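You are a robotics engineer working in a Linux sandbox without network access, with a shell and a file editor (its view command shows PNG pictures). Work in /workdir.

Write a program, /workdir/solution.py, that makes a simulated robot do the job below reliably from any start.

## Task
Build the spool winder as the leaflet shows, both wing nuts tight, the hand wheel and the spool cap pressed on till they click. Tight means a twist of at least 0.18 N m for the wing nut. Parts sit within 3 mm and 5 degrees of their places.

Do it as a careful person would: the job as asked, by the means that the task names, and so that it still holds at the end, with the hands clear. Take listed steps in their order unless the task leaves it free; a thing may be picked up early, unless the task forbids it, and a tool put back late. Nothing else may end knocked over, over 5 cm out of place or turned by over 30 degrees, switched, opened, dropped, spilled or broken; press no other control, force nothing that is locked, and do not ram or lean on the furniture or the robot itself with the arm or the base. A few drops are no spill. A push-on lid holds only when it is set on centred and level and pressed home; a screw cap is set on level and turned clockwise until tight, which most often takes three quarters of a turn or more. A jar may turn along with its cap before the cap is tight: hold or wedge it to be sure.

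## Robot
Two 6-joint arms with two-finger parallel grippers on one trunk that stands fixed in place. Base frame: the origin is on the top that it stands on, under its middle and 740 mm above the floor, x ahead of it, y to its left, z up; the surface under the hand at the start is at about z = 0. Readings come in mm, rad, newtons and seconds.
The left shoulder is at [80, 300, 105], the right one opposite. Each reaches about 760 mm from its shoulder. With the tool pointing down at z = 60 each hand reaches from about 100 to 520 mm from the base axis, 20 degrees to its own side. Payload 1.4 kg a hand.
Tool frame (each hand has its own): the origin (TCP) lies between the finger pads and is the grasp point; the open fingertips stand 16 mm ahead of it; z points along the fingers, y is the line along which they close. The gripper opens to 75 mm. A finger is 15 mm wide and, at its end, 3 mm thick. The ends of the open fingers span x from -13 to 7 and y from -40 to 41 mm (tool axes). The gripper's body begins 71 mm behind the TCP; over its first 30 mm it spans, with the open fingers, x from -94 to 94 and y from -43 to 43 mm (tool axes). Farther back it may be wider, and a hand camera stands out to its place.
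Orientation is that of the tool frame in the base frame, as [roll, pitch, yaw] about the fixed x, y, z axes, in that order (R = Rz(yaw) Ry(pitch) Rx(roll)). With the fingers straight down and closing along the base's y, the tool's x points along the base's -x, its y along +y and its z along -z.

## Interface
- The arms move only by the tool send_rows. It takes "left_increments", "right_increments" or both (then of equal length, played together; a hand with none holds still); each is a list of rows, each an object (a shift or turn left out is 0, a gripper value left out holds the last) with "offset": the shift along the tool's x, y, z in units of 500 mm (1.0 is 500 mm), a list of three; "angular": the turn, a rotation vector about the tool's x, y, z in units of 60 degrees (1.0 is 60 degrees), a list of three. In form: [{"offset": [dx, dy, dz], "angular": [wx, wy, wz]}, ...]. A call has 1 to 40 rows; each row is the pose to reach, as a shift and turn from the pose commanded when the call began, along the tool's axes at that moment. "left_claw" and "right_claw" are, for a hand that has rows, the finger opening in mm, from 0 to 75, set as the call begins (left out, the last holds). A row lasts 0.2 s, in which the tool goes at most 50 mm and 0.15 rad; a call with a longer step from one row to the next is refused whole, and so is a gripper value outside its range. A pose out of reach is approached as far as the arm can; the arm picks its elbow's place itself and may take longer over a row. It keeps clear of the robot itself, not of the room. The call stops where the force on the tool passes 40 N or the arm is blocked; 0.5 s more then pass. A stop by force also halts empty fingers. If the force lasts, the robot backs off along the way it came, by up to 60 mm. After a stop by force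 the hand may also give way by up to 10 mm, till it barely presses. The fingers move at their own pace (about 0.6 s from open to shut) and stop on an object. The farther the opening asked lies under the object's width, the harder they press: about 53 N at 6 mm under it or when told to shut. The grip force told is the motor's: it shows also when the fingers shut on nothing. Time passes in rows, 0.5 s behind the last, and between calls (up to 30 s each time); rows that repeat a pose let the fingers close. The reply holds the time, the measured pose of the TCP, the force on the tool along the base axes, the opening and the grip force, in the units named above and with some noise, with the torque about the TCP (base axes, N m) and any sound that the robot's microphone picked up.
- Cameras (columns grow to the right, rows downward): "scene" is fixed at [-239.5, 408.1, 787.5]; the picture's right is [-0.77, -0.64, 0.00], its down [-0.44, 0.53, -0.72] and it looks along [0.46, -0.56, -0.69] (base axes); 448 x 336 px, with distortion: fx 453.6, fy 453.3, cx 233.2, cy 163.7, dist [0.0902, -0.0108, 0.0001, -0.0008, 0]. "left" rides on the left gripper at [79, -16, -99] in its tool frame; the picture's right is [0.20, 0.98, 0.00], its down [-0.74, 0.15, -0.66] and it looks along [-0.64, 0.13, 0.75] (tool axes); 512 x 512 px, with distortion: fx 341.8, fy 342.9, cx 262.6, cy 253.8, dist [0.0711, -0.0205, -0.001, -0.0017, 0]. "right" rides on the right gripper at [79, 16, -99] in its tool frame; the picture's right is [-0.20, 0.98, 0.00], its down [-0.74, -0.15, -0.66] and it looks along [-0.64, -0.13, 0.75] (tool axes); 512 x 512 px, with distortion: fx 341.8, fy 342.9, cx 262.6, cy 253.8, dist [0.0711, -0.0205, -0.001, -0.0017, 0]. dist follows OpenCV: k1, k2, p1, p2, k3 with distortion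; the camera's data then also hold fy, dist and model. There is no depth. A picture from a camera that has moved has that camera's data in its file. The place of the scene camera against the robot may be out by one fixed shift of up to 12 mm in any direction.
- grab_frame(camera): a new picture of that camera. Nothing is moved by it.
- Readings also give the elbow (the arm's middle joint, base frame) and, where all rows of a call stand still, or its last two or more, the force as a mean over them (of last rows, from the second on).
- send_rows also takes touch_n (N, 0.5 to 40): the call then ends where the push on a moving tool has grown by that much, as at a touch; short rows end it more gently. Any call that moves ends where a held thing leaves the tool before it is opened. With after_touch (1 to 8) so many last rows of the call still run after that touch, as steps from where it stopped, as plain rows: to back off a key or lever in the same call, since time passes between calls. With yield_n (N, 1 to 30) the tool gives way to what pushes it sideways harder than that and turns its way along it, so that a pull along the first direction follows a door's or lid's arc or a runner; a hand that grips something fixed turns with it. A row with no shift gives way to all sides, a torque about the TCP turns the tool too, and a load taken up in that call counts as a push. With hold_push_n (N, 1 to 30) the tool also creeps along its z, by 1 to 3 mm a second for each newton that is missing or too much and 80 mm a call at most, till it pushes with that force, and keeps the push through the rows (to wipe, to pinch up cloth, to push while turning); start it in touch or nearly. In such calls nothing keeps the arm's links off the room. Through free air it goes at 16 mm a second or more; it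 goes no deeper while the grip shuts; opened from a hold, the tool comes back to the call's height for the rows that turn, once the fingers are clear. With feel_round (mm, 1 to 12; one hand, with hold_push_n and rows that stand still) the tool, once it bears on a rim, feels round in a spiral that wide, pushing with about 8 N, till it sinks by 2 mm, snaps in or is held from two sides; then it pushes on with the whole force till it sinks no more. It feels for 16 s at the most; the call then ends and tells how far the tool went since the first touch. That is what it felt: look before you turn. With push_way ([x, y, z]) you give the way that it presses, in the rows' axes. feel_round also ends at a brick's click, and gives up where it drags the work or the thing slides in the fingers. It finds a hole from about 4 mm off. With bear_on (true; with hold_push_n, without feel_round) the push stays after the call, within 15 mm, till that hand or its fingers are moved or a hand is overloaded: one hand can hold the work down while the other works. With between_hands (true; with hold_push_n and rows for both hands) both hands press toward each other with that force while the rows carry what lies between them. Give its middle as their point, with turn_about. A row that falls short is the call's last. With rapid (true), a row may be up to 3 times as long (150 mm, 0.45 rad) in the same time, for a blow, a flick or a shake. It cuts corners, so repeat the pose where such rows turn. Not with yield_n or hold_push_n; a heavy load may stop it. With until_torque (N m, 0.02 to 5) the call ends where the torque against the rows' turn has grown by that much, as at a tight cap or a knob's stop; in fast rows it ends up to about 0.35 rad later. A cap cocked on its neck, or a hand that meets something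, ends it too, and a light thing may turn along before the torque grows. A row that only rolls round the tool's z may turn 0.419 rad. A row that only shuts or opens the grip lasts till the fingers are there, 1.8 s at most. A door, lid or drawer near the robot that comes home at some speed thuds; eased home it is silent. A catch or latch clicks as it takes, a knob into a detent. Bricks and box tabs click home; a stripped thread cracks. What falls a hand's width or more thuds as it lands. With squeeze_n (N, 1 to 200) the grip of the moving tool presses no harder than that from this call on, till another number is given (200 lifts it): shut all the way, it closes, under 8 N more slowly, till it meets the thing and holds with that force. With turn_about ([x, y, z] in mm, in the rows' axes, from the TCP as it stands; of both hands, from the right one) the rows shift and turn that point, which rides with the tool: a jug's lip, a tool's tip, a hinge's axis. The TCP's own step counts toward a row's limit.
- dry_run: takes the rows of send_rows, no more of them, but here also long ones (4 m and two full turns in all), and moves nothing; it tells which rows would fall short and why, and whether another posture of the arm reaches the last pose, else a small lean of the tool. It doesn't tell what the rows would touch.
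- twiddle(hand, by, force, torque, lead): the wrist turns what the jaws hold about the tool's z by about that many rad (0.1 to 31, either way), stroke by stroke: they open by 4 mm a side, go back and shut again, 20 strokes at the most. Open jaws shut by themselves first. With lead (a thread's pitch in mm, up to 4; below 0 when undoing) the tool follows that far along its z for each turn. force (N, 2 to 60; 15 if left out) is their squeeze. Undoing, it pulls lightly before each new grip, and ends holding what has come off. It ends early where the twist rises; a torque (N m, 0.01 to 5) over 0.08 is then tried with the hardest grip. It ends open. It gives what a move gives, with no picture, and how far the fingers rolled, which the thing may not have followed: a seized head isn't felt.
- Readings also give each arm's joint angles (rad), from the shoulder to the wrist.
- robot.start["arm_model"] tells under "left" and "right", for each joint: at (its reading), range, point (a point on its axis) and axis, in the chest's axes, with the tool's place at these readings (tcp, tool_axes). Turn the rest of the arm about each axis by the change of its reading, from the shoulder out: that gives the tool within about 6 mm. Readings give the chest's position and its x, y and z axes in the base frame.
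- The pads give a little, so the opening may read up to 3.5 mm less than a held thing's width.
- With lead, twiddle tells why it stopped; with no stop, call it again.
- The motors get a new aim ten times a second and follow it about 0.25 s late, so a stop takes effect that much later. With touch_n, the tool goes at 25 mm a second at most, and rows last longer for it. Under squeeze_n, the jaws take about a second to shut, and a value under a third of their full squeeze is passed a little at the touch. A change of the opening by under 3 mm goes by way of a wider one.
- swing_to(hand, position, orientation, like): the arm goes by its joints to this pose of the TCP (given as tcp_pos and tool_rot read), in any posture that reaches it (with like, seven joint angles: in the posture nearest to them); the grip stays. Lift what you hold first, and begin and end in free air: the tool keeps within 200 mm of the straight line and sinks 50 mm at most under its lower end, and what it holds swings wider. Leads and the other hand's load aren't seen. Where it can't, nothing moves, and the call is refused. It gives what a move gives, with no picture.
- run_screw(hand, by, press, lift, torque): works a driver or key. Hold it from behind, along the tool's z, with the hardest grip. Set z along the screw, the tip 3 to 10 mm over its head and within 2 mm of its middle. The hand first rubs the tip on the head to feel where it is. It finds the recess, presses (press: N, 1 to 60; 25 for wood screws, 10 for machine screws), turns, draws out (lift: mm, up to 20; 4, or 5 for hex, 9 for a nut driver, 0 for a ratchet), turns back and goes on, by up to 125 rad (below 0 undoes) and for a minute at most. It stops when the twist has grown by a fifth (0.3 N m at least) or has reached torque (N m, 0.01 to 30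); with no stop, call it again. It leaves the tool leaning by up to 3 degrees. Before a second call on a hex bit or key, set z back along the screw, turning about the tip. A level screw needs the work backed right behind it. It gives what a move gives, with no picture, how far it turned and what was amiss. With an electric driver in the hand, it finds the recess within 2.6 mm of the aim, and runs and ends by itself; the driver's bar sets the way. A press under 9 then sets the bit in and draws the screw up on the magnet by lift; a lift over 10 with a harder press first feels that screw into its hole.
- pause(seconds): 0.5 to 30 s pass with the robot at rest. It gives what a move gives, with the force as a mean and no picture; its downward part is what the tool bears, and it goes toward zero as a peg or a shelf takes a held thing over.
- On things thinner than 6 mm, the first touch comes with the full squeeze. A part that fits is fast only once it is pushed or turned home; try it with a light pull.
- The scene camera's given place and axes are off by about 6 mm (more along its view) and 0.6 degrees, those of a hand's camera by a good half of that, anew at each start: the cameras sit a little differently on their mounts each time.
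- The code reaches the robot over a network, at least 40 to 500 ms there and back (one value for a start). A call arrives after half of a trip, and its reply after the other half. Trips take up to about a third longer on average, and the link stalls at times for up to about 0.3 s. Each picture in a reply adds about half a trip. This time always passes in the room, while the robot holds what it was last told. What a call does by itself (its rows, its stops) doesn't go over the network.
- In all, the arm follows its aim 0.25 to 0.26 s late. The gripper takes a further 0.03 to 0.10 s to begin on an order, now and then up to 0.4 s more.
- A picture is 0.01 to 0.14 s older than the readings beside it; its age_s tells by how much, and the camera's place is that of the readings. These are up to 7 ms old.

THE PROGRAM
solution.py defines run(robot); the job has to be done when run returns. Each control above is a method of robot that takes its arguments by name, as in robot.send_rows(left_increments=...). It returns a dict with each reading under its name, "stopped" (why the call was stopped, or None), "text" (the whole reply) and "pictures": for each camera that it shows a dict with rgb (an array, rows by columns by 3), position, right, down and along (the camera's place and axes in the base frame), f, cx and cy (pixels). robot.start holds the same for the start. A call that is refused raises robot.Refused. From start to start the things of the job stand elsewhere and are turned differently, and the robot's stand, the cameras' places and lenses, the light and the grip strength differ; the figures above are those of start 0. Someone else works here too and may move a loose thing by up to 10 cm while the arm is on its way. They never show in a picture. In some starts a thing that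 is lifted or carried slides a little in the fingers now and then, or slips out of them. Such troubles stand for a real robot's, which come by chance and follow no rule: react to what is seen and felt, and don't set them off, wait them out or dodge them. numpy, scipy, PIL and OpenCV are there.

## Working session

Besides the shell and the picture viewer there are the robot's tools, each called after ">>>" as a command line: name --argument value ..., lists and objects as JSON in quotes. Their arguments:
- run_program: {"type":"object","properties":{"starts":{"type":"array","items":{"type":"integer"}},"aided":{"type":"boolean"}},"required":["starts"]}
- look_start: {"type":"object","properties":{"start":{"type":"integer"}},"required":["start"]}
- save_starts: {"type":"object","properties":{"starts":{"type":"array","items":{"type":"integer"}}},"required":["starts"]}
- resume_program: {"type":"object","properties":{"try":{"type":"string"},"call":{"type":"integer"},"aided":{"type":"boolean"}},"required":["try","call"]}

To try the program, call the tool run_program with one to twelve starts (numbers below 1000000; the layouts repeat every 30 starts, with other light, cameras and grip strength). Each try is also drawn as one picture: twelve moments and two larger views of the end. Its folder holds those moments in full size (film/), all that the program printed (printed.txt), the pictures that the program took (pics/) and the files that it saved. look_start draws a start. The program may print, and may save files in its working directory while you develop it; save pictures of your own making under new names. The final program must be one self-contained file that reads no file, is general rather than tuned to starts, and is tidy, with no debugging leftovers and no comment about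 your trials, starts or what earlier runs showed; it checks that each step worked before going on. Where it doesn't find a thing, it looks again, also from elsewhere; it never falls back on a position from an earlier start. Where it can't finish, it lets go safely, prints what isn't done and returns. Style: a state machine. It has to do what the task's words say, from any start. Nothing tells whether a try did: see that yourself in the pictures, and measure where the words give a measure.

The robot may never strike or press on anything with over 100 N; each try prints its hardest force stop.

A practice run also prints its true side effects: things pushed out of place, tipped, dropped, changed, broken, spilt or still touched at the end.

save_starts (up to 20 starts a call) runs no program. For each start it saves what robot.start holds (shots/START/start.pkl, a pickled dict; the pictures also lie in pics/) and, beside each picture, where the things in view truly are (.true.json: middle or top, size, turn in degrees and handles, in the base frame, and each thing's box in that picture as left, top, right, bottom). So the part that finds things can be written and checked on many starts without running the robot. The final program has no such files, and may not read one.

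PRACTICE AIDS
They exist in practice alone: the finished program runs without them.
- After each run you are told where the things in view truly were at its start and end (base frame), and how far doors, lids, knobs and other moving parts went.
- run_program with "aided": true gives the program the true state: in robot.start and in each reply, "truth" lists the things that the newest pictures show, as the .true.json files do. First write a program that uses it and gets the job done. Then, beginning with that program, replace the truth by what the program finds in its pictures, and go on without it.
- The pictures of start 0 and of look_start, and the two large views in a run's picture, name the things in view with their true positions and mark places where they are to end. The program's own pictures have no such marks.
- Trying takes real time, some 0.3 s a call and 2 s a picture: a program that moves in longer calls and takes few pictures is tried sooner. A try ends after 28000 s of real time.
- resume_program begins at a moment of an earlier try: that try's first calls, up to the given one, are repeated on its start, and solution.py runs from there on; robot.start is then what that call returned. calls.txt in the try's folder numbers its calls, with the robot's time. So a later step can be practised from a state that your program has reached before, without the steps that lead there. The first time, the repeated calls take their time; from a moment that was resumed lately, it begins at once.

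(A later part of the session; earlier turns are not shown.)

```bash
cd /workdir && cat src/e_arm.py src/f_room.py src/g_plan.py
```

```text
# ---------------------------------------------------------------- moving an arm

STIFFNESS = np.array([80, 80, 80, 10, 10, 10]) * 1e3
FRICTION_LAG = np.array([5, 12, 10, 7, 8, 8]) * 1e-3
SHAKE = np.array([14, 24, -22, 22, 22, 22]) * 1e-3
WRIST = np.array([0, 0, 0, 1, 1, 1])


class Setback(Exception):
    """A step did not go as planned."""


def grip(yaw, tilt=0.0):
    """Tool axes with a level line between the fingers, leaning forward by the tilt."""
    return rz(yaw) @ ry(-tilt) @ DOWN


def around(hand, radius, bearing, z, tilt=0.0, yaw=0.0):
    """Tool pose about the foot of an arm; angles in degrees, positive towards the other arm."""
    bearing, yaw = -SIDE[hand] * bearing * DEG, -SIDE[hand] * yaw * DEG
    return pose(grip(bearing + yaw, tilt * DEG), ROOT[hand] + rz(bearing) @ (radius, 0, z))


class Arm:
    """One arm. Its joints stick, so it leads them when it moves and shakes them out when it stops."""

    def __init__(self, robot, hand):
        self.robot, self.hand, self.model = robot, hand, ArmModel(hand)
        self.take(robot.start)
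        self.aim = self.q

    def take(self, reply):
        self.reply, self.q = reply, read_joints(reply, self.hand)

    @property
    def tool(self):
        return self.model.tool(self.q)

    @property
    def opening(self):
        return self.reply[self.hand + "_gripper_width"]

    def margin(self, tool):
        q = self.model.joints(tool)
        return -1.0 if q is None else min((q - JOINT_LOW).min(), (JOINT_HIGH - q).min())

    def joints(self, tool):
        if self.margin(tool) < 0.02:
            raise Setback("a pose is out of reach")
        return self.model.joints(tool)

    def swing(self, q):
        """Goes to joint angles outright, which also settles any doubt about the present aim."""
        target = forward(self.hand, q)
        try:
            self.take(self.robot.swing_to(
                hand=self.hand, position=target[:3, 3].tolist(), like=np.insert(q, 2, 0).tolist(),
                orientation=Rotation.from_matrix(target[:3, :3]).as_euler("xyz").tolist()))
            self.aim = q
        except self.robot.Refused:
            self.play([q, q])

    def play(self, waypoints, opening=None):
        """Runs through joint angles, one row each unless a step is too long for that."""
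        poses, last = [forward(self.hand, self.aim)], self.aim
        for q in np.clip(waypoints, JOINT_LOW + 0.01, JOINT_HIGH - 0.01):
            speeds = np.array([jacobian(self.hand, at) @ (q - last) for at in np.linspace(last, q, 3)])
            count = int(max(norm(speeds[:, :3]).max() / 44, norm(speeds[:, 3:]).max() / 0.135)) + 1
            poses += [forward(self.hand, at) for at in np.linspace(last, q, count + 1)[1:]]
            last = q
        self.aim = last
        for first in range(1, len(poses), 40):
            steps = [inverse(poses[first - 1]) @ target for target in poses[first:first + 40]]
            order = {self.hand + "_increments": [
                {"offset": (step[:3, 3] / 500).tolist(), "angular": (rotvec(step) / (60 * DEG)).tolist()}
                for step in steps]}
            if opening is not None and first == 1:
                order[self.hand + "_claw"] = float(np.clip(opening, 0, FULLY_OPEN))
            self.take(self.robot.send_rows(**order))
            if self.reply["stopped"] or "out of reach" in self.reply["text"]:
                self.aim = self.q
                raise Setback(self.reply["stopped"] or "the arm fell short")

    def line(self, target, step=20.0, start=None):
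        """Joint angles along a straight line, each led by the lag that friction will take back."""
        start = self.tool if start is None else start
        way, turn = target[:3, 3] - start[:3, 3], rotvec(target[:3, :3] @ start[:3, :3].T)
        count = int(max(norm(way) / step, norm(turn) / 0.12)) + 1
        path = np.array([self.joints(pose(rot(turn * t) @ start[:3, :3], start[:3, 3] + way * t))
                         for t in np.linspace(0, 1, count + 1)])
        return list(path[1:] + FRICTION_LAG * np.clip(np.diff(path, axis=0) * count / 0.006, -1, 1))

    def shake(self, q, which=1, rows=10):
        """A dying shake, after which the joints rest at their aim and not beside it."""
        return [q + which * SHAKE * size * (-1) ** i for i, size in enumerate(np.linspace(1, 0.2, rows))] + [q]

    def go(self, target, step=20.0, opening=None):
        self.play(self.line(target, step) + self.shake(self.joints(target)), opening)

    def bearing_down(self, q, force):
        """The aim with which the arm, held up at these joint angles, presses straight down."""
        return q - force * jacobian(self.hand, q)[2] / STIFFNESS

    def look(self):
        picture = self.robot.grab_frame(camera=self.hand)["pictures"][self.hand]
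        return View(picture, self.hand, self.q, self.opening).locate(self.model)


# ---------------------------------------------------------------- keeping clear of things

TRAVEL_LEVEL = 100.0
ROBOT_PARTS = [Body(Kind("mast", "", (disc(55, 0, 700),)), np.eye(4)),
               *(Body(Kind("arm foot", "", (disc(52, 0, 150), Solid(45, 105, 0, 0, 22, x=-10))), shift(*root))
                 for root in ROOT.values())]


@lru_cache(maxsize=None)
def hand_points(opening):
    """Points on the skin of the fingers, and of the palm and camera, in the tool frame."""
    fingers = [(x, side * (opening / 2 + y), z)
               for z, thick in ((16, 3), (8, 4.5), (0, 6), (-8, 7.5), (-16, 9), (-28, 15), (-45, 22), (-62, 30))
               for x in np.linspace(6.5, max(0.92 * z - 21, -62), 7 if z < 8 else 3)
               for y in (0, thick) for side in (1, -1)]
    palm = [(x, y, z) for y in np.linspace(-44, 44, 7)
            for x, z in [(x, -71) for x in range(-94, 30, 15)] + [(50, -90), (75, -90), (95, -85), (110, -102),
                                                                  (-94, -101), (-80, -166), (-80, -240)]]
    return np.array(fingers), np.array(palm, float)


class Room:
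    """What is known to stand on the bench: modelled bodies, and a height map of everything else."""

    def __init__(self, views, bodies):
        self.bodies, self.grid = bodies, ground_grid(BENCH_AREA)
        evidence = mosaic(views, "bench", 0.0, BENCH_AREA)
        known = np.min([solid.outside(apply(inverse(body.frame), self.grid))
                        for body in bodies + ROBOT_PARTS for solid in body.kind.solids], 0) < 14
        self.bare = cv2.medianBlur(np.uint8((evidence > 0.05) | known), 7) > 0
        covered = cv2.medianBlur(np.uint8((evidence < -0.6) & ~known), 7) > 0
        heights = np.zeros(covered.shape, np.float32)
        heights[covered] = self.carve(self.grid[covered], views)
        # Where the bench is hidden up to its far edge, a leaflet leans over it.
        behind = np.cumprod(~self.bare[::-1], 0)[::-1] * np.maximum.accumulate(covered, 0)
        heights = np.maximum(heights, np.minimum(2 * CELL * np.cumsum(behind * covered, 0), 270))
        self.heights = cv2.dilate(np.float32(heights), np.ones((3, 7), np.uint8))

    @staticmethod
    def carve(cells, views):
        """How high each cell may be built up, since no picture shows the bench through it."""
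        heights = np.full(len(cells), 8.0)
        for level in range(8, 72, 8):
            solid = np.flatnonzero(heights == level)
            for view in views:
                pixels = view.project(cells[solid] + level * UP)
                seen = np.flatnonzero(view.sees(pixels))
                solid = np.delete(solid, seen[likeness("bench", sample(smoothed(view), pixels[seen]) * view.gain) > 0.9])
            heights[solid] += 8
        return heights

    def clearance(self, points, ignore=()):
        """Least distance of points from anything but the bare bench."""
        height = sample(self.heights, (points[:, 1::-1] - BENCH_AREA[0, ::-1]) / CELL, cv2.INTER_NEAREST)
        least = np.where(height > 0, 0.5 * (points[:, 2] - height), 50).min()
        for body in self.bodies + ROBOT_PARTS:
            if body not in ignore and norm(points[:, :2] - body.place[:2]).min() < body.kind.radius + 75:
                least = min(least, body.distance(points).min())
        return least

    def hand_clearance(self, tools, opening, ignore=()):
        """Room left round the hand at some tool poses; the palm is given a wider berth than the fingers."""
        return min(self.clearance(np.vstack([apply(tool, points) for tool in tools]), ignore) - berth
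                   for points, berth in zip(hand_points(round(opening)), (0, 5)))

    def others(self, *bodies):
        return [body for body in self.bodies if body not in bodies]

    def aloft(self, arm, tool, load):
        """A pose from which the arm can travel, as straight above the given one as it can reach."""
        points = np.vstack([*hand_points(round(FULLY_OPEN)), load])
        out = (tool[:3, 3] - ROOT[arm.hand]) * (1, 1, 0)
        ways = sorted(product((0, 15, 30, 60, 100), (0, 5, 10, 15, 22, 30, 40)), key=lambda way: way[0] + 0.7 * way[1])
        for pull, lean in ways:
            axes = rot(lean * DEG * np.cross(unit(out), UP)) @ tool[:3, :3]
            raised = pose(axes, tool[:3, 3] + pull * np.sign(300 - norm(out)) * unit(out))
            raised[2, 3] = max(TRAVEL_LEVEL - (points @ axes[2]).min(), tool[2, 3])
            if arm.margin(raised) > 0.08 and self.clearance(apply(raised, points)) > 4:
                return raised
        raise Setback("there is no room to raise the hand")

    def route(self, arm, target, load=np.zeros((0, 3))):
        """Joint angles that lead up, across and down to the target; `load` are points of a held part."""
        start, end = self.aloft(arm, arm.tool, load), self.aloft(arm, target, load)
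        points = np.vstack([*hand_points(round(FULLY_OPEN)), load])
        for radii in ((0, 900), (200, 400), (230, 330), (250, 260)):
            corners = [arm.joints(start)]
            for tool in (start, end):
                out = (tool[:3, 3] - ROOT[arm.hand]) * (1, 1, 0)
                drawn_in = shift(*(np.clip(norm(out), *radii) - norm(out)) * unit(out)) @ tool
                corners.append(arm.joints(drawn_in if arm.margin(drawn_in) > 0.05 else tool))
            corners.append(arm.joints(end))
            passed = np.vstack([apply(arm.model.tool(q), points) for a, b in zip(corners, corners[1:])
                                for q in np.linspace(a, b, int(8 * np.abs(b - a).max()) + 1)])
            if self.clearance(passed) > 3:
                return arm.line(start, 25) + corners[1:] * (radii[0] > 0) + corners[-1:] + arm.line(target, 30, end)
        raise Setback("there is no clear way across the bench")


# ---------------------------------------------------------------- the leaflet, and how to hold each part

ANY_TURN = tuple(np.arange(-180, 180, 15) * DEG)
TILTS = tuple(np.array([10, 0, 18, 26, 33, 40, -12, -24]) * DEG)


@dataclass(frozen=True)
class Hold:
    """Where the fingers take a part: its width there, and the heights between which they touch it."""
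    width: float
    low: float
    high: float
    turns: tuple = ANY_TURN

    def tool(self, turn, tilt):
        """The tool in the frame of the part."""
        half = (self.high - self.low) / 2
        depth = 16 - (half - 5.5 * np.sin(abs(tilt))) / np.cos(tilt)
        return pose(grip(turn, tilt), (self.low + half) * UP) @ shift(z=-depth)

    @property
    def wide(self):
        return min(self.width + 18, FULLY_OPEN)

    @property
    def loose(self):
        return self.width + 9


HOLDS = {AXLE: Hold(8, 15, 33), CRANK: Hold(14, 12.5, 25), SMALL_IDLER: Hold(31, 2, 9), LARGE_IDLER: Hold(43, 2, 9),
         SPINDLE: Hold(14, 19, 39), PILLAR: Hold(16, 3, 15), BRIDGE: Hold(26, 1.5, 8, (0, np.pi)),
         NUT: Hold(14, 1.5, 7, (0, np.pi)), COLLAR: Hold(36, 1.5, 7.5), WHEEL: Hold(56, 7, 19),
         SPOOL: Hold(58, 16, 26), CAP: Hold(26, 3, 12), POST: Hold(16, 22, 42), ROLLER: Hold(22, 1.5, 13)}


@dataclass(frozen=True)
class Step:
    """One part and its seat on the base. Its underside first meets something at the level `mouth`."""
    kind: Kind
    x: float
    y: float
    z: float
    mouth: float
    push: float = 4.0
    turns: tuple = ANY_TURN


AXLE_TOP, STUD_TOP, BRIDGE_TOP = 38.0, 45.0, 37.5
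LEAFLET = (*(Step(AXLE, x, ROW, 4, PLATE) for x in AXLE_X),
           *(Step(kind, x, ROW, PLATE, AXLE_TOP) for kind, x in zip((CRANK, SMALL_IDLER, LARGE_IDLER, SPINDLE), AXLE_X)),
           *(Step(PILLAR, x, ROW, PLATE, STUD_TOP) for x in STUD_X),
           Step(BRIDGE, 0, ROW, 29.5, 80.7, turns=(0,)),
           *(Step(NUT, x, ROW, BRIDGE_TOP, STUD_TOP) for x in STUD_X),
           Step(COLLAR, AXLE_X[3], ROW, BRIDGE_TOP, 80.7),
           Step(WHEEL, AXLE_X[0], ROW, 39, 50, push=25, turns=tuple(np.arange(4) * np.pi / 2)),
           Step(SPOOL, AXLE_X[3], ROW, 45, 80.7),
           Step(CAP, AXLE_X[3], ROW, 72.8, 80.7, push=25),
           Step(POST, 0, POST_Y, 4.2, PLATE),
           Step(ROLLER, 0, POST_Y, 51.2, 68.2))


def posture_cost(room, arm, tool, opening, part, rise):
    """How awkward it is to come straight down to a tool pose; infinite if it cannot be done."""
    tools = [tool, shift(z=rise / 2) @ tool, shift(z=rise) @ tool]
    margin = min(arm.margin(tools[0]), arm.margin(tools[2]))
    if margin < 0.08:
        return np.inf
    clearance = room.hand_clearance(tools, opening, ignore=(part,))
    if clearance < 0.5:
        return np.inf
    return arm.model.joints(tool)[5] ** 2 / 2 + 4 * ramp(margin, 0.35, 0.08) + 4 * ramp(clearance, 6, 0.5)


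def best_move(room, arms, part, targets, rise):
    """The cheapest (cost, arm, tool in the part's frame, target) that takes a part to one of some frames."""
    hold, best = HOLDS[part.kind], (np.inf, None, None, None)
    for tilt, arm in product(TILTS, arms):
        known = {}
        leaning = ((tilt - TILTS[0]) / (14 * DEG)) ** 2
        if leaning > best[0]:
            continue
        for turn in hold.turns:
            tool = hold.tool(turn, tilt)
            taking = leaning + 0.5 * posture_cost(room, arm, part.frame @ tool, hold.wide, part, 40)
            for target in targets if taking < best[0] else ():
                key = tuple((target @ tool).round(3).ravel())
                if key not in known:
                    known[key] = posture_cost(room, arm, target @ tool, hold.loose, part, rise)
                if taking + known[key] < best[0]:
                    best = taking + known[key], arm, tool, target
    return best
```

```bash
cd /workdir && cat src/h_job.py dev/harness.py dev/lib.py solution.py
```

```text
# ---------------------------------------------------------------- the job

# Radius, bearing, height, tilt and yaw of the poses from which each arm looks over the bench.
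SURVEY = [(390, -45, 175, 15, 0), (390, -15, 175, 15, 0), (390, 15, 175, 15, 0), (390, 45, 175, 15, 0),
          (290, 60, 155, 0, 20), (280, 35, 160, -12, 85), (290, 20, 155, 0, 10), (280, 0, 160, -12, -85),
          (290, -20, 155, 0, -10), (290, -60, 155, 0, 0), (165, -70, 155, 0, 0), (165, -25, 155, 0, 0),
          (165, 25, 155, 0, 0), (165, 70, 155, 0, 0), (230, 30, 240, 22, 0)]
PARKED = (220, -45, 150)
GAP = 2.5


class Builder:
    def __init__(self, robot):
        self.arms = [Arm(robot, hand) for hand in SIDE]
        self.todo = list(LEAFLET)
        self.arm = None

    @property
    def step(self):
        return self.todo[0]

    def survey(self):
        views = []
        for arm in self.arms:
            for spot in SURVEY:
                arm.swing(backward(arm.hand, around(arm.hand, *spot)))
                views.append(arm.look())
            arm.swing(backward(arm.hand, around(arm.hand, *PARKED)))
        models, miss = calibrate(views)
        for arm in self.arms:
            arm.model = models[arm.hand]
        bodies = take_stock(views, [BASE, HOLDER] + [step.kind for step in LEAFLET if step.kind is not AXLE])
        bodies += axles_in(next(body for body in bodies if body.kind is HOLDER), views)
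        self.room = Room(views, bodies)
        return self.begin

    def begin(self):
        self.base = next(body for body in self.room.bodies if body.kind.name == BASE.name)
        self.holder = next(body for body in self.room.bodies if body.kind is HOLDER)
        return self.choose

    def choose(self):
        step = self.step
        seats = [self.base.frame @ upright(step.x, step.y, step.z, turn) for turn in step.turns]
        moves = [(*best_move(self.room, self.arms, part, seats, step.mouth - step.z + 15), part)
                 for part in self.room.bodies if part.kind is step.kind]
        cost, arm, self.grasp, seat, self.part = min(moves, key=lambda move: move[0])
        if arm is None:
            raise Setback("no way")
        if self.arm not in (None, arm):
            self.arm.play(self.room.route(self.arm, around(self.arm.hand, *PARKED)))
        self.arm, self.turn = arm, yaw_of(inverse(self.base.frame) @ seat)
        trace('==', step.kind.name, arm.hand, self.part.place, 'cost', round(cost, 1), 'tilt', round(np.degrees(np.arcsin(-self.grasp[2, 0]))), 'turn', round(self.turn / DEG))  # DEV
        return self.approach

    def approach(self):
        arm, part, hold = self.arm, self.part, HOLDS[self.part.kind]
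        above = shift(z=max(40, part.kind.height - hold.low + 10)) @ part.frame @ self.grasp
        arm.play(self.room.route(arm, above) + arm.shake(arm.joints(above), rows=4), hold.wide)
        view = arm.look()
        sought = self.holder if part.kind is AXLE else part
        if sought.kind in (NUT, WHEEL):
            sought.frame, _ = settle(sought, [view])
        frame, share = fit(view, sought, (3, 3, 0, 0, 0, 0.05 * (sought.kind.period > 2)), self.room.others(sought), search=shifts_within(4, 0.5))
        trace('seen', frame[:3, 3] - sought.place, round(share, 2)); keep(view, 'approach', Body(sought.kind, frame))  # DEV
        if share < 0.4:
            arm.go(shift(z=50) @ arm.tool, opening=FULLY_OPEN)
            view = arm.look()
            hits = detect(sought.kind, [view], sought.place[:2] + np.array([[-150], [150]]))
            trace('redetect', [(round(s, 2), f[:2, 3]) for s, f in hits]); keep(view, 'search')  # DEV
            if not hits or hits[0][0] < 0.45:
                raise Setback("lost")
            frame = hits[0][1]
        change = frame @ inverse(sought.frame)
        for body in self.room.bodies:
            if body is sought or (sought is self.holder and body.kind is AXLE):
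                body.frame = change @ body.frame
        return self.pick if share >= 0.4 else self.choose

    def pick(self):
        arm, part = self.arm, self.part
        arm.go(part.frame @ self.grasp, 12)
        trace('at grasp', arm.tool[:3, 3] - (part.frame @ self.grasp)[:3, 3])  # DEV
        arm.play([arm.aim] * 4, 0)
        trace('closed', arm.opening, arm.reply[arm.hand + '_gripper_force'], arm.tool[:3, 3] - (part.frame @ self.grasp)[:3, 3])  # DEV
        keep(arm.look(), 'closed', part)  # DEV
        if abs(arm.opening - HOLDS[part.kind].width) > 5:
            raise Setback("missed")
        held = inverse(arm.tool) @ part.frame
        held[1, 3] = 0
        self.grasp = inverse(held)
        self.room.bodies.remove(part)
        return self.carry

    def over_seat(self, level):
        return self.base.frame @ upright(self.step.x, self.step.y, level, self.turn) @ self.grasp

    def carry(self):
        arm = self.arm
        load = apply(inverse(self.grasp), np.vstack([s.outline()[0][::4] + s.bottom * UP for s in self.part.kind.solids]))
        arm.play(arm.line(shift(z=15) @ arm.tool, 5))
        above = self.over_seat(self.step.mouth + 14)
        arm.play(self.room.route(arm, above, load) + arm.shake(arm.joints(above), rows=6))
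        return self.align

    def measure(self, tag):
        view, part = self.arm.look(), self.part
        part.frame = view.tool @ inverse(self.grasp)
        old, oldb = part.frame, self.base.frame  # DEV
        level = np.array([np.cross(view.tool[:3, 1], UP), view.tool[:3, 1], UP]).T
        part.frame, share = fit(view, part, (1, 0.4, 0.4, 0.003, 0.006, 0.05 * (part.kind in (BRIDGE, WHEEL))), axes=rz(yaw_of(level)))
        self.grasp = inverse(part.frame) @ view.tool
        self.base.frame, found = fit(view, self.base, (2, 2, 0.4, 0.001, 0.001, 0.004), [part] + self.room.others(self.base, part), search=shifts_within(3, 0.5))
        D = inverse(view.tool) @ part.frame @ inverse(old) @ view.tool  # DEV
        trace(tag, 'in hand', D[:3, 3], rotvec(D) / DEG, round(share, 2), 'base', self.base.place - oldb[:3, 3], round(self.base.place[2], 2), round(found, 2), 'off', apply(inverse(self.base.frame), part.place) - (self.step.x, self.step.y, self.step.z)); keep(view, tag, part, self.base)  # DEV

    def landing(self):
        """Where the part would meet the level of the mouth if only the shoulder sank, less where it should."""
        arm, step = self.arm, self.step
        bottom = (arm.tool @ inverse(self.grasp))[:3, 3]
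        rates = jacobian(arm.hand, arm.q + arm.model.errors[:6])
        rates = rates[:3] + np.cross(rates[3:].T, bottom - arm.tool[:3, 3]).T
        miss = bottom - apply(self.base.frame, (step.x, step.y, step.mouth - 0.5))
        return miss - rates[:, 1] * miss[2] / rates[2, 1], miss[2] - 0.5, rates

    def align(self):
        arm, step = self.arm, self.step
        self.measure('high')
        _, _, rates = self.landing()
        arm.go(shift(*rates[:, 1] * GAP / rates[2, 1]) @ self.over_seat(step.mouth), 6)
        for attempt in range(6):
            self.measure('hover')
            miss, gap, rates = self.landing()
            trace('   miss', miss, 'gap', round(gap, 2))  # DEV
            if norm(miss) < 0.3 + 0.06 * attempt:
                break
            q = np.where(WRIST, arm.q, arm.aim)
            q[3:5] -= np.linalg.solve(rates[:2, 3:5], miss[:2])
            arm.play(arm.shake(q, WRIST * (1, 1, 1, 1, 1, 0)))
        return self.insert

    def height(self):
        return apply(inverse(self.base.frame), (self.arm.tool @ inverse(self.grasp))[:3, 3])[2]

    def insert(self):
        arm, step = self.arm, self.step
        miss, gap, rates = self.landing()
        sunk = arm.aim.copy()
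        sunk[1] = arm.q[1] + FRICTION_LAG[1] - (gap + 4) / rates[2, 1]
        arm.play(np.linspace(arm.aim, sunk, 8)[2:])
        trace('landed', round(self.height() - step.mouth, 2), arm.reply[arm.hand + '_force'])  # DEV
        for attempt in range(3):
            goal = self.over_seat(step.z - 1)
            path = arm.line(goal, 2)
            arm.play([q + 0.4 * SHAKE * (-1) ** i for i, q in enumerate(path)] + arm.shake(arm.bearing_down(arm.joints(goal), 3), rows=6))
            trace('sunk', round(self.height() - step.z, 2), arm.reply[arm.hand + '_force'])  # DEV
            if self.height() < step.z + 1.5:
                break
        self.measure('seated')
        return self.release

    def release(self):
        arm, step = self.arm, self.step
        arm.play(arm.shake(arm.q, rows=4))
        arm.play([arm.aim] * 2, HOLDS[step.kind].loose)
        arm.play(arm.line(shift(z=35) @ arm.tool, 8))
        self.base.kind = joined(self.base.kind, step.kind, upright(step.x, step.y, step.z, self.turn))
        self.base.frame = upright(*self.base.place[:2], 0, yaw_of(self.base.frame))
        keep(arm.look(), 'after', Body(step.kind, self.base.frame @ upright(step.x, step.y, step.z, self.turn)))  # DEV
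        self.todo.pop(0)
        return self.choose if self.todo else None


def run(robot):
    builder = Builder(robot)
    state = builder.survey
    while state:
        state = state()
"""dev wrapper: logs, checkpoints, resume, cached surveys"""
import sys,os,pickle,traceback,time,copy,io,glob
sys.path.insert(0,'/workdir/dev')
import lib
from lib import *
cv2.setNumThreads(1)
KINDS={k.name:k for k in vars(lib).values() if isinstance(k,Kind)}
def fixkind(k): return KINDS[k.name] if k.name!='base' or len(k.solids)==len(BASE.solids) else k
class Proxy:
    def __init__(s,r): s.r=r;s.n=0;s.start=r.start;s.Refused=r.Refused;s.t=0
    def __getattr__(s,k):
        f=getattr(s.r,k)
        def g(**kw):
            s.n+=1;o=f(**kw);s.t=o.get('t',s.t)
            extra=[l for l in o['text'].split('\n') if l and not l.startswith(('t:','left','right','chest'))] if k not in('grab_frame','dry_run') else []
            if extra or o['stopped']: lib.trace('  !!',k,o['stopped'],extra)
            return o
        return g
def dump(b):
    d=dict(b.__dict__);d['todo']=len(b.todo);d['arm']=b.arm and b.arm.hand;d['arms']=[{k:v for k,v in a.__dict__.items() if k not in('robot','reply')} for a in b.arms]
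    return {k:(('state',v.__name__) if hasattr(v,'__self__') else v) for k,v in d.items()}
def restore(b,d):
    d=dict(d)
    for a,s in zip(b.arms,d.pop('arms')): a.__dict__.update(s)
    b.__dict__.update({k:(getattr(b,v[1]) if isinstance(v,tuple) and v and isinstance(v[0],str) and v[0]=='state' else v) for k,v in d.items()});b.todo=list(LEAFLET[len(LEAFLET)-d['todo']:]);b.arm=next((a for a in b.arms if a.hand==d['arm']),None)
    for x in b.room.bodies+[v for v in d.values() if isinstance(v,Body)]: x.kind=fixkind(x.kind)
def start_no(): return int(os.getcwd().split('start')[-1].split('_')[0])
def main(robot,cached=False,until=0,hook=None):
    out=open('out.txt','w',buffering=1);R=Proxy(robot);os.makedirs('k',exist_ok=True);cnt=[0]
    lib.trace=lambda *a:print('%4d %5.0f'%(R.n,R.t),*a,file=out)
    def keep(view,tag,*bodies):
        v=copy.copy(view);v.rgb=cv2.imencode('.png',view.rgb)[1];v.clear=cv2.imencode('.png',view.clear)[1]
        pickle.dump((v,tag,len(LEAFLET)-len(b.todo),[Body(x.kind,x.frame) for x in bodies],R.n),open('k/%03d.pkl'%cnt[0],'wb'));cnt[0]+=1
    lib.keep=keep
    b=lib.Builder(R);state=b.survey;st=start_no()
    if robot.start['t']>1:
        c=[(abs(float(f.split('_t')[-1][:-4])-robot.start['t']),-os.path.getmtime(f),f) for f in glob.glob(f'/workdir/runs/*_start{st}/cp_*.pkl')+glob.glob(f'/workdir/runs/*_start{st}_*/cp_*.pkl')]
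        f=min(c)[2];name,R.n,d=pickle.load(open(f,'rb'));restore(b,d);state=getattr(b,name);lib.trace('resumed',f,min(c)[0])
    elif cached:
        M=pickle.load(open('/workdir/tmp/models.pkl','rb'))[st];b.room=pickle.load(open(f'/workdir/tmp/R{st}.pkl','rb'))
        for x in b.room.bodies: x.kind=fixkind(x.kind)
        for a in b.arms: a.model=M[a.hand];a.swing(backward(a.hand,around(a.hand,*PARKED)))
        state=b.begin
    try:
        while state and len(b.todo)>until-(until==0):
            if state.__name__ in('choose','align','insert','tighten','wind','recover'): pickle.dump((state.__name__,R.n,dump(b)),open('cp_%02d_%s_c%d_t%.1f.pkl'%(len(LEAFLET)-len(b.todo),state.__name__,R.n,R.t),'wb'))
            if hook: state=hook(b,state)
            if state: state=b.advance(state) if hasattr(b,'advance') else state()
    except Exception: lib.trace('CRASH',traceback.format_exc())
    lib.trace('END todo',len(b.todo),'cpu %.0f'%time.process_time());print('left',len(b.todo))
import os,glob,pickle,time,sys
os.environ.setdefault('OPENBLAS_NUM_THREADS','1')
for _f in sorted(glob.glob('/workdir/src/*.py')): exec(compile(open(_f).read(),_f,'exec'))
np.set_printoptions(precision=2,suppress=True,linewidth=190)
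def pics(d): return [l for l in pickle.load(open(f'/workdir/runs/{d}/log.pkl','rb')) if l['kind']=='pic']
def toview(l): return View(l['pic'],l['hand'],read_joints(l['r'],l['hand']),l['r'][l['hand']+'_gripper_width'])
def tile(ims,n):
    ims=list(ims);ims+= [np.zeros_like(ims[0])]*(-len(ims)%n)
    return np.vstack([np.hstack(ims[i:i+n]) for i in range(0,len(ims),n)])
def save(im,n='a'): cv2.imwrite(f'/workdir/tmp/{n}.png',im[...,::-1] if im.ndim==3 else im)
def truth(L):
    th={}
    for l in L:
        for t in l.get('truth') or []: th[(t['name'],tuple(t.get('centre',t.get('top'))))]=t
    return list(th.values())
def crop(v,centre,r,n=256,pts=(),text=None,flip=False):
    c=v.project(np.array(centre,float)) if len(centre)==3 else np.array(centre,float);k=n/2/r
    im=cv2.warpAffine(np.clip(v.colours()*230,0,255).astype('u1'),np.array([[1/k,0,c[0]-r],[0,1/k,c[1]-r]]),(n,n),flags=cv2.INTER_CUBIC|cv2.WARP_INVERSE_MAP)
    for P,col in zip(pts,[(0,255,0),(255,0,255),(0,255,255),(255,0,0)]):
        for u in (P-c+r)*k:
            if np.abs(u).max()<3000: cv2.circle(im,tuple(np.round(u*8).astype(int)),6,col,-1,cv2.LINE_AA,3)
    if flip: im=np.ascontiguousarray(im[::-1,::-1])
    if text: cv2.putText(im,text,(2,12),0,.42,(0,0,0),3,cv2.LINE_AA);cv2.putText(im,text,(2,12),0,.42,(255,255,255),1,cv2.LINE_AA)
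    return im
def load(st): return pickle.load(open(f'/workdir/tmp/S{st}.pkl','rb'))
TN={'winder base':BASE,'axle holder':HOLDER,'steel axle':AXLE,'crank gear':CRANK,'small idler gear':SMALL_IDLER,'large idler gear':LARGE_IDLER,'spindle gear':SPINDLE,'winder pillar':PILLAR,'winder bridge':BRIDGE,'wing nut':NUT,'spool collar':COLLAR,'hand wheel':WHEEL,'empty sample spool':SPOOL,'spool cap':CAP,'guide post':POST,'guide roller':ROLLER}
def tbodies(T,A=np.eye(4)): return [Body(TN[t['name']],A@upright(*t['centre'][:2],t['foot_top_z'][0],t['yaw']*DEG)) for t in T if t['name'] in TN]
def overlay(v,b,n=256,others=(),text=None,r=None,more=()):
    pts=[]
    for bb in (b,*more):
        P,_=bb.edges(v.eye);pts.append(v.project(P[visible(v,P,bb,[o for o in others if o is not bb])]))
    c=apply(b.frame,b.kind.height/2*UP)
    return crop(v,c,r or max(b.kind.radius,b.kind.height/2.4)*1.35*342/norm(v.eye-c),n,pts,text)
def kept(run):
    o=[]
    for f in sorted(glob.glob(f'/workdir/runs/{run}/k/*.pkl')):
        v,tag,step,B,n=pickle.load(open(f,'rb'));v.rgb=cv2.imdecode(v.rgb,-1);v.clear=cv2.imdecode(v.clear,-1)
        for b in B: b.kind=next((k for k in TN.values() if k.name==b.kind.name and k is not BASE),b.kind)
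        o.append((v,tag,step,B,n))
    return o
def trace(*a): pass
def keep(*a): pass
import sys; sys.path.insert(0,'/workdir/dev')
import harness
def run(robot): harness.main(robot,cached=True,until=8)
```

```bash
cd /workdir && cat runs/013_start11/out.txt | cut -c1-200
```

```text
   2     3 == axle right [ 256.  -485.5    4. ] cost 1.3 tilt 10 turn -105
   4     7 seen [-0.08 -0.22  0.  ] 0.37
   6    11 redetect [(np.float64(0.85), array([ 256., -454.])), (np.float64(0.34), array([ 257.5, -550. ]))]
   6    11 == axle right [ 256.23 -486.5     4.  ] cost 1.3 tilt 10 turn -105
   8    16 seen [-0.56  0.72 -0.  ] 0.41
   9    20 at grasp [-0.09 -0.26 -0.28]
  10    21 closed 6.5 52.8 [ 0.09 -0.16 -0.27]
  14    29 high in hand [-0.07  0.13  0.16] [ 0.03 -0.1  -0.01] 0.87 base [ 0.12  0.4  -0.23] -0.23 0.66 off [ 1.5  -0.87 22.34]
  16    33 hover in hand [0.23 0.18 0.02] [-0.01  0.02  0.  ] 0.87 base [0.12 0.65 0.14] -0.1 0.66 off [ 0.67 -0.42 10.33]
  16    33    miss [-0.71 -0.73  0.  ] gap 0.33
  18    36 hover in hand [ 0.45  0.08 -0.04] [ 0.    0.05 -0.  ] 0.56 base [-0.23 -0.43  0.04] -0.06 0.65 off [-0.19  0.56 10.32]
  18    36    miss [0.34 0.05 0.  ] gap 0.32
  19    38 landed -4.22 [-0.4, 0.1, -0.5]
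  20    41 sunk -0.55 [-1.2, -0.2, 3.7]
  21    41 seated in hand [ 0.01  0.04 -0.  ] [ 0.01  0.01 -0.  ] 0.32 base [ 0.04 -0.1  -0.48] -0.53 0.67 off [-0.08 -0.35 -0.07]
  25    46 == axle right [ 255.24 -420.78    4.  ] cost 1.3 tilt 10 turn -135
  27    52 seen [-0.21 -0.38 -0.  ] 0.41
  28    56 at grasp [ 0.41 -0.06 -0.03]
  29    58 closed 6.8 53.5 [ 0.51  0.05 -0.02]
  33    64 high in hand [-0.33  0.02  0.11] [ 0.03 -0.1  -0.  ] 0.86 base [ 0.09 -0.31 -0.33] -0.33 0.77 off [ 0.11  0.45 22.57]
  35    68 hover in hand [0.24 0.2  0.04] [-0.   -0.02  0.  ] 0.78 base [0.24 0.36 0.07] -0.26 0.72 off [ 0.91 -1.44 10.9 ]
  35    68    miss [-1.95 -0.91  0.  ] gap 0.9
  37    72 hover in hand [-0.07 -0.06  0.09] [ 0.03 -0.08 -0.01] 0.75 base [ 0.14 -0.26 -0.06] -0.31 0.76 off [ 0.15  0.79 11.05]
  37    72    miss [ 0.29 -0.34  0.  ] gap 1.05
  39    75 hover in hand [-0.16 -0.08  0.08] [ 0.02 -0.08 -0.  ] 0.82 base [ 0.07 -0.01  0.03] -0.29 0.77 off [ 0.16  0.53 11.13]
  39    75    miss [ 0.01 -0.34  0.  ] gap 1.13
  40    77 landed -4.52 [-1.3, -0.4, -1.2]
  41    80 sunk -0.32 [-1.2, 0.2, 3.3]
  42    80 seated in hand [ 0.26 -0.17 -0.04] [-0.01 -0.    0.  ] 0.38 base [-0.41 -0.11 -0.32] -0.6 0.74 off [0.18 0.2  0.  ]
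  46    86 == axle right [ 255.19 -388.66    4.  ] cost 1.3 tilt 10 turn -135
  48    90 seen [-0.93  0.41 -0.  ] 0.44
  49    95 at grasp [ 0.07  0.01 -0.01]
  50    96 closed 6.8 53.1 [-0.01  0.01 -0.01]
  54   103 high in hand [-0.55  0.05  0.12] [ 0.  -0.1 -0. ] 0.87 base [ 0.24 -0.01 -0.4 ] -0.4 0.79 off [ 0.09  0.21 23.11]
  56   107 hover in hand [-0.05 -0.01  0.02] [ 0.01 -0.02 -0.  ] 0.61 base [0.02 0.3  0.03] -0.37 0.75 off [ 0.93  0.23 11.01]
  56   107    miss [-0.34 -1.02  0.  ] gap 1.0
  58   110 hover in hand [-0.06  0.04  0.01] [ 0.   -0.01 -0.  ] 0.74 base [-0.16  0.16  0.27] -0.1 0.79 off [-0.55  0.55 11.06]
  58   110    miss [0.07 0.42 0.  ] gap 1.06
  60   114 hover in hand [0.28 0.1  0.01] [ 0.01 -0.01 -0.  ] 0.65 base [-0.06  0.07  0.02] -0.08 0.79 off [-0.1  -0.16 11.07]
  60   114    miss [-0.67  0.03  0.  ] gap 1.07
  62   117 hover in hand [ 0.52  0.12 -0.09] [-0.01  0.1   0.  ] 0.73 base [-0.1  -0.19 -0.23] -0.31 0.76 off [ 0.47 -0.79 11.12]
  62   117    miss [-1.36 -0.49  0.  ] gap 1.12
  64   120 hover in hand [ 0.07  0.02 -0.09] [-0.    0.09  0.  ] 0.61 base [ 0.09  0.16 -0.13] -0.44 0.79 off [ 0.02 -0.07 11.27]
  64   120    miss [-0.65 -0.11  0.  ] gap 1.27
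  66   124 hover in hand [-0.38 -0.04  0.08] [ 0.02 -0.07 -0.  ] 0.68 base [0.06 0.05 0.1 ] -0.34 0.81 off [-0.26  1.44 11.28]
  66   124    miss [0.87 0.05 0.  ] gap 1.28
  68   129 landed -3.98 [0.3, 0.6, 0.7]
  69   132 sunk 0.16 [-0.7, 0.2, 3.4]
  70   132 seated in hand [ 0.11 -0.03  0.  ] [-0.   -0.01  0.  ] 0.27 base [-0.04 -0.29 -0.33] -0.67 0.77 off [ 0.05 -0.4   0.48]
  74   137 == axle right [ 254.3  -453.25    4.  ] cost 1.3 tilt 10 turn -135
  76   142 seen [-0.39  0.56 -0.  ] 0.39
  78   146 redetect [(np.float64(0.88), array([ 254.3 , -453.75])), (np.float64(0.4), array([ 255.8 , -549.25])), (np.float64(0.34), array([ 265.8 , -357.75]))]
  78   146 == axle right [ 254.3  -453.75    4.  ] cost 1.3 tilt 10 turn -135
  80   149 seen [-0.39  1.44 -0.  ] 0.35
  82   153 redetect [(np.float64(0.89), array([ 254.3 , -453.25])), (np.float64(0.38), array([ 253.3 , -549.75])), (np.float64(0.34), array([ 264.3 , -358.25]))]
  82   153 == axle right [ 254.3  -453.25    4.  ] cost 1.3 tilt 10 turn -135
  84   157 seen [-0.4   0.49 -0.  ] 0.35
  86   161 redetect [(np.float64(0.9), array([ 253.3 , -452.75])), (np.float64(0.4), array([ 252.3 , -549.75])), (np.float64(0.39), array([ 262.3 , -356.25])), (0.0, array([ 129.3 , -558.25]))]
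  86   161 == axle right [ 253.3  -452.75    4.  ] cost 1.3 tilt 10 turn -135
  88   165 seen [ 0.46  0.09 -0.  ] 0.37
  90   168 redetect [(np.float64(0.87), array([ 254.8 , -452.75])), (np.float64(0.41), array([ 255.3 , -549.75])), (np.float64(0.37), array([ 263.3 , -357.25]))]
  90   168 == axle right [ 254.8  -452.75    4.  ] cost 1.3 tilt 10 turn -135
  92   172 seen [-0.53 -0.06 -0.  ] 0.36
  94   176 redetect [(np.float64(0.88), array([ 254.8 , -453.25])), (np.float64(0.37), array([ 253.3 , -549.75])), (np.float64(0.33), array([ 266.3 , -357.25]))]
  94   176 == axle right [ 254.8  -453.25    4.  ] cost 1.3 tilt 10 turn -135
  96   180 seen [-0.93  0.09 -0.  ] 0.44
  97   184 at grasp [-0.86  0.34 -1.09]
  98   186 closed 6.5 53.2 [-0.77  0.55 -0.98]
 102   192 high in hand [-0.39 -0.03  0.04] [ 0.01 -0.05 -0.  ] 0.77 base [ 0.21 -0.56 -0.25] -0.25 0.73 off [-0.4  -0.15 22.7 ]
 104   196 hover in hand [-0.02 -0.02  0.01] [ 0.02 -0.02 -0.  ] 0.59 base [ 0.02  0.17 -0.12] -0.38 0.74 off [ 0.62  0.31 11.56]
 104   196    miss [-0.44 -0.67  0.  ] gap 1.56
 106   200 hover in hand [-0.02  0.03  0.03] [ 0.02 -0.03 -0.  ] 0.64 base [0.05 0.31 0.1 ] -0.28 0.74 off [-0.    0.3  11.53]
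 106   200    miss [-0.39 -0.05  0.  ] gap 1.53
 108   203 hover in hand [-0.   -0.01  0.04] [ 0.01 -0.05 -0.  ] 0.68 base [-0.11 -0.17 -0.17] -0.45 0.74 off [-0.1   0.75 11.56]
 108   203    miss [0.06 0.01 0.  ] gap 1.56
 109   205 landed -4.86 [-0.6, -0.2, -0.4]
 110   208 sunk 0.03 [0.1, 0.9, 3.0]
 111   208 seated in hand [0.31 0.26 0.07] [ 0.01 -0.03 -0.  ] 0.43 base [-0.4   0.2  -0.42] -0.87 0.77 off [-0.02 -0.03  0.33]
 115   213 == crank gear right [ 210.  -222.5    0. ] cost 0.1 tilt 10 turn 135
 117   217 seen [-0.93 -0.42  0.  ] 0.7
 118   222 at grasp [-0.21 -0.35  0.  ]
 119   223 closed 12.7 53.2 [-0.19 -0.32  0.  ]
 123   230 high in hand [ 0.01  0.16 -0.02] [ 0.01  0.06 -0.  ] 0.64 base [-0.02 -0.25 -0.28] -0.28 0.74 off [-0.87 -0.38 36.27]
 125   233 hover in hand [ 0.06  0.   -0.03] [-0.    0.06  0.  ] 0.64 base [0.08 0.3  0.04] -0.23 0.73 off [ 0.85 -1.02 24.81]
 125   233    miss [-1.37 -0.87  0.  ] gap 0.81
 127   237 hover in hand [-0.04  0.02 -0.  ] [ 0.01  0.04 -0.  ] 0.65 base [ 0.05 -0.09  0.1 ] -0.14 0.72 off [-0.07  0.59 24.84]
 127   237    miss [ 0.31 -0.09  0.  ] gap 0.84
 128   239 landed -4.0 [-0.6, -0.2, 0.6]
 129   244 sunk 0.1 [0.7, 0.7, 3.2]
 130   244 seated in hand [ 0.01  0.06 -0.03] [ 0.01  0.06 -0.  ] 0.62 base [-0.22  0.03 -0.48] -0.62 0.68 off [ 0.05 -0.45  0.62]
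 134   249 == small idler right [193.5  51.    0. ] cost 3.5 tilt 10 turn 105
 136   254 seen [-0.28  0.2   0.  ] 0.93
 137   258 at grasp [-0.54 -1.3  -1.21]
 138   260 closed 30.0 53.3 [-0.85 -1.2  -1.14]
 142   267 high in hand [-0.5  -0.01  0.04] [ 0.01  0.   -0.  ] 0.76 base [ 0.04  0.11 -0.31] -0.31 0.64 off [-0.53 -0.57 37.36]
 144   271 hover in hand [-0.18 -0.03 -0.01] [ 0.01 -0.04 -0.  ] 0.78 base [-0.05  0.56  0.08] -0.23 0.63 off [ 0.81 -0.62 25.43]
 144   271    miss [-1.13 -0.9  -0.  ] gap 1.43
 146   274 hover in hand [-0.    0.01 -0.03] [ 0.   -0.05 -0.  ] 0.82 base [ 0.13 -0.   -0.08] -0.32 0.66 off [ 0.02  0.59 25.56]
 146   274    miss [ 0.11 -0.21  0.  ] gap 1.56
 147   277 landed -4.41 [-1.7, -0.2, -0.1]
 148   281 sunk -0.38 [0.3, -0.3, 3.6]
 149   281 seated in hand [ 0.11  0.09 -0.05] [ 0.01 -0.02 -0.  ] 0.72 base [-0.26 -0.04 -0.26] -0.57 0.7 off [ 0.03 -0.12 -0.09]
 153   286 == large idler right [207.5 -16.5   0. ] cost 3.2 tilt 10 turn 75
 155   292 seen [0.37 0.63 0.  ] 0.97
 156   296 at grasp [ 0.01 -0.53 -1.15]
 157   298 closed 41.9 53.0 [-0.08 -0.44 -1.07]
 161   304 high in hand [-0.37 -0.02 -0.01] [ 0.   -0.02 -0.  ] 0.73 base [ 0.25 -0.1  -0.53] -0.53 0.75 off [-0.21  0.29 37.47]
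 163   308 hover in hand [ 0.    0.   -0.02] [ 0.   -0.04 -0.  ] 0.76 base [-0.04 -0.17  0.03] -0.5 0.77 off [-0.03  0.9  25.8 ]
 163   308    miss [ 0.34 -0.14  0.  ] gap 1.8
 165   312 hover in hand [-0.01  0.   -0.01] [ 0.   -0.04 -0.  ] 0.81 base [ 0.1  -0.35  0.12] -0.37 0.75 off [-0.23 -0.04 25.79]
 165   312    miss [-0.58  0.13  0.  ] gap 1.79
 167   315 hover in hand [ 0.01  0.   -0.02] [ 0.   -0.05 -0.  ] 0.76 base [-0.06  0.76  0.06] -0.31 0.76 off [ 0.01  1.48 25.85]
 167   315    miss [ 0.9  -0.23  0.  ] gap 1.85
 169   318 hover in hand [ 0.02  0.01 -0.04] [ 0.   -0.07 -0.  ] 0.81 base [ 0.15 -0.44 -0.17] -0.48 0.75 off [ 0.36  0.77 25.78]
 169   318    miss [ 0.18 -0.52  0.  ] gap 1.78
 171   322 hover in hand [ 0.04 -0.01 -0.03] [ 0.   -0.04 -0.  ] 0.77 base [ 0.11 -0.2  -0.23] -0.71 0.73 off [ 0.16  0.01 25.86]
 171   322    miss [-0.59 -0.27  0.  ] gap 1.86
 173   325 hover in hand [ 0.01  0.01 -0.02] [ 0.   -0.05 -0.  ] 0.78 base [-0.14  0.08 -0.03] -0.75 0.75 off [ 0.11  0.64 25.91]
 173   325    miss [ 0.04 -0.27  0.  ] gap 1.91
 174   327 landed -4.48 [1.0, 0.1, 0.1]
 175   332 sunk 0.37 [-1.9, -0.5, 4.5]
 176   332 seated in hand [-0.13  0.09 -0.06] [ 0.01 -0.1  -0.  ] 0.79 base [-0.09  0.9  -0.08] -0.83 0.7 off [ 0.43 -0.38  0.54]
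 180   337 == spindle gear right [336.5  25.    0. ] cost 0.0 tilt 10 turn 45
 182   342 seen [ 0.33 -0.17  0.  ] 0.93
 183   346 at grasp [ 0.28  0.18 -1.19]
 184   348 closed 12.7 52.5 [ 0.1   0.31 -1.09]
 188   355 high in hand [ 0.13  0.04 -0.25] [-0.01  0.11  0.  ] 0.88 base [ 0.01 -1.73 -0.21] -0.21 0.76 off [-2.02 -0.4  37.64]
 190   359 hover in hand [ 0.08  0.05 -0.12] [ 0.01  0.05 -0.  ] 0.9 base [-0.06  0.34  0.13] -0.08 0.72 off [ 0.22  0.01 25.42]
 190   359    miss [-0.49 -0.24  0.  ] gap 1.42
 192   362 hover in hand [ 0.07 -0.   -0.05] [-0.   -0.03  0.  ] 0.89 base [-0.01 -0.15  0.08] 0.0 0.73 off [-0.5  -0.23 25.49]
 192   362    miss [-0.7  0.5 -0. ] gap 1.49
 194   365 hover in hand [ 0.03  0.02 -0.04] [ 0.01 -0.   -0.  ] 0.91 base [ 0.12  0.1  -0.19] -0.19 0.72 off [ 0.1   0.25 25.6 ]
 194   365    miss [-0.3  -0.14  0.  ] gap 1.6
 195   368 landed -4.28 [-0.5, -1.6, -0.2]
 196   372 sunk 7.69 [-0.5, -0.9, 8.2]
 197   375 sunk 7.7 [-1.5, -0.1, 8.9]
 198   378 sunk 7.72 [-2.1, 0.1, 8.0]
 199   378 seated in hand [-0.   -0.02 -0.04] [-0.03 -0.02  0.01] 0.88 base [-0.35  1.14 -0.44] -0.64 0.55 off [0.81 0.84 8.19]
 203   384 == pillar right [ 247.5 -152.5    0. ] cost 2.4 tilt 10 turn 120
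 205   389 seen [-0.16 -0.17  0.  ] 0.89
 206   393 at grasp [-0.24 -0.16 -0.52]
 207   395 closed 14.6 53.3 [-0.15 -0.16 -0.51]
 211   401 high in hand [-0.57  0.19  0.17] [ 0.01 -0.02 -0.  ] 0.86 base [ 0.56 -0.62  0.05] 0.05 0.64 off [-2.24  0.15 43.46]
 213   405 hover in hand [-0.09  0.04  0.06] [ 0.01  0.04 -0.  ] 0.83 base [-0.2   0.01  0.03] 0.07 0.55 off [-0.05 -0.45 31.97]
 213   405    miss [-0.7  -0.06  0.  ] gap 0.97
 215   408 hover in hand [-0.05 -0.03  0.03] [ 0.01  0.03 -0.  ] 0.86 base [-0.23  0.04  0.12] 0.19 0.55 off [ 0.01  0.62 31.94]
 215   408    miss [ 0.37 -0.19  0.  ] gap 0.94
 217   412 hover in hand [-0.03 -0.01  0.05] [ 0.01  0.03 -0.  ] 0.81 base [-0.04  0.08 -0.04] 0.15 0.58 off [ 0.09  0.52 32.04]
 217   412    miss [ 0.26 -0.28  0.  ] gap 1.04
 218   414 landed -4.62 [-2.5, -0.6, -1.1]
 219   419 sunk -0.67 [-0.1, 0.1, 4.3]
 220   419 seated in hand [-0.02 -0.14 -0.03] [ 0.    0.02 -0.  ] 0.84 base [-0.11  0.65 -0.21] -0.06 0.57 off [-0.01 -0.28 -0.41]
 224   424 == pillar right [411.5   7.5   0. ] cost 2.7 tilt 18 turn 45
 226   428 seen [-0.48  0.75 -0.  ] 0.92
 227   433 at grasp [-0.51  0.29 -0.01]
 228   434 closed 14.6 52.9 [ 0.   -0.17  0.06]
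 232   442 high in hand [-0.64 -0.09 -0.01] [-0.01 -0.06  0.  ] 0.7 base [-0.12 -0.99 -0.08] -0.08 0.55 off [-1.32  0.39 44.89]
 234   445 hover in hand [ 0.02 -0.07 -0.12] [-0.01  0.02  0.  ] 0.72 base [-0.22  0.48 -0.31] -0.39 0.56 off [ 0.28  0.22 32.93]
 234   445    miss [-0.35 -0.23  0.  ] gap 1.93
 236   449 hover in hand [ 0.1  -0.05 -0.13] [-0.01  0.02  0.  ] 0.77 base [ 0.1  -0.54 -0.05] -0.43 0.54 off [ 0.09 -0.42 33.09]
 236   449    miss [-1.01  0.01  0.  ] gap 2.09
 238   452 hover in hand [ 0.09 -0.02 -0.16] [-0.   -0.01  0.  ] 0.79 base [ 0.03  0.36 -0.05] -0.49 0.56 off [-0.06  1.02 33.43]
 238   452    miss [0.36 0.05 0.  ] gap 2.43
 239   455 landed -3.82 [-0.8, 0.4, 0.0]
 240   460 sunk 0.09 [-1.8, -0.6, 2.8]
 241   460 seated in hand [-0.12  0.24  0.11] [ 0.01  0.02 -0.  ] 0.69 base [-0.11 -0.35 -0.05] -0.54 0.55 off [-0.01  0.21  0.12]
 245   465 == bridge right [ 450. -268.    0.] cost 2.5 tilt 10 turn 0
 247   470 seen [-0.62  0.78 -0.  ] 0.68
 248   475 at grasp [-1.69 -0.42 -1.1 ]
 249   476 closed 24.8 53.2 [-1.57 -0.91 -1.15]
 253   482 high in hand [0.51 0.1  0.18] [-0.01 -0.03 -0.04] 0.7 base [0.74 0.16 0.08] 0.08 0.48 off [ 0.49 -1.05 63.53]
 255   486 hover in hand [-0.05 -0.01  0.08] [-0.   -0.01 -0.01] 0.71 base [-0.13  0.76  0.12] 0.19 0.47 off [ 4.17 -0.65 55.19]
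 255   486    miss [-1.36 -4.21  0.  ] gap 3.98
 257   489 hover in hand [-0.03 -0.01  0.05] [ 0.  0. -0.] 0.71 base [-0.02 -0.25  0.06] 0.25 0.47 off [ 4.06 -0.65 55.16]
 257   489    miss [-1.34 -4.09  0.  ] gap 3.96
 259   492 hover in hand [-0.02 -0.    0.02] [-0.    0.02 -0.01] 0.71 base [0.   0.1  0.04] 0.29 0.47 off [ 4.15 -0.73 55.11]
 259   492    miss [-1.43 -4.18  0.  ] gap 3.91
 261   496 hover in hand [-0.01 -0.01  0.  ] [0.   0.03 0.01] 0.7 base [-0.01  0.08  0.05] 0.34 0.47 off [ 4.39 -0.29 55.08]
 261   496    miss [-1.   -4.45  0.  ] gap 3.88
 263   499 hover in hand [ 0.01  0.   -0.02] [0.   0.06 0.01] 0.7 base [-0.16  0.44  0.04] 0.37 0.47 off [ 4.27 -0.51 54.96]
 263   499    miss [-1.2  -4.32  0.  ] gap 3.76
 265   502 hover in hand [-0. -0. -0.] [0.01 0.01 0.01] 0.69 base [ 0.11 -0.46  0.03] 0.4 0.47 off [-0.11 -0.04 54.27]
 265   502    miss [-0.34  0.03  0.  ] gap 3.07
 266   505 landed -2.94 [0.6, -0.8, 2.1]
 267   512 sunk -0.9 [1.3, -0.6, 3.1]
 268   512 seated in hand [-0.17  0.03  0.02] [-0.    0.31  0.02] 0.58 base [-0.09  0.37 -0.67] -0.27 0.53 off [-0.7  -0.36 -0.24]
 272   517 END todo 8 cpu 27
```

```bash
cd /workdir && ls runs/013_start11 runs/013_start11/film start0 start0/pics pics | head -120
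```

```text
pics:

runs/013_start11:
calls.txt
cp_00_align_c13_t28.9.pkl
cp_00_choose_c2_t2.7.pkl
cp_00_choose_c6_t10.8.pkl
cp_00_insert_c18_t36.0.pkl
cp_01_align_c32_t64.5.pkl
cp_01_choose_c25_t46.4.pkl
cp_01_insert_c39_t74.9.pkl
cp_02_align_c53_t103.1.pkl
cp_02_choose_c46_t85.5.pkl
cp_02_insert_c67_t126.9.pkl
cp_03_align_c101_t192.4.pkl
cp_03_choose_c74_t136.9.pkl
cp_03_choose_c78_t145.7.pkl
cp_03_choose_c82_t153.1.pkl
cp_03_choose_c86_t160.8.pkl
cp_03_choose_c90_t168.5.pkl
cp_03_choose_c94_t176.1.pkl
cp_03_insert_c108_t202.9.pkl
cp_04_align_c122_t229.5.pkl
cp_04_choose_c115_t213.4.pkl
cp_04_insert_c127_t236.7.pkl
cp_05_align_c141_t267.1.pkl
cp_05_choose_c134_t248.8.pkl
cp_05_insert_c146_t274.2.pkl
cp_06_align_c160_t304.5.pkl
cp_06_choose_c153_t286.2.pkl
cp_06_insert_c173_t325.1.pkl
cp_07_align_c187_t354.9.pkl
cp_07_choose_c180_t336.8.pkl
cp_07_insert_c194_t365.3.pkl
cp_08_align_c210_t401.1.pkl
cp_08_choose_c203_t383.8.pkl
cp_08_insert_c217_t411.6.pkl
cp_09_align_c231_t441.7.pkl
cp_09_choose_c224_t423.9.pkl
cp_09_insert_c238_t452.2.pkl
cp_10_align_c252_t481.9.pkl
cp_10_choose_c245_t464.8.pkl
cp_10_insert_c265_t502.5.pkl
film
film.png
k
out.txt
pics
printed.txt
solution.py

runs/013_start11/film:
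00_0s.png
01_29s.png
02_52s.png
03_77s.png
04_103s.png
05_132s.png
06_168s.png
07_214s.png
08_271s.png
09_342s.png
10_429s.png
11_518s.png

start0:
pics

start0/pics:
000_left.json
000_left.png
000_right.json
000_right.png
000_scene.json
000_scene.png
```

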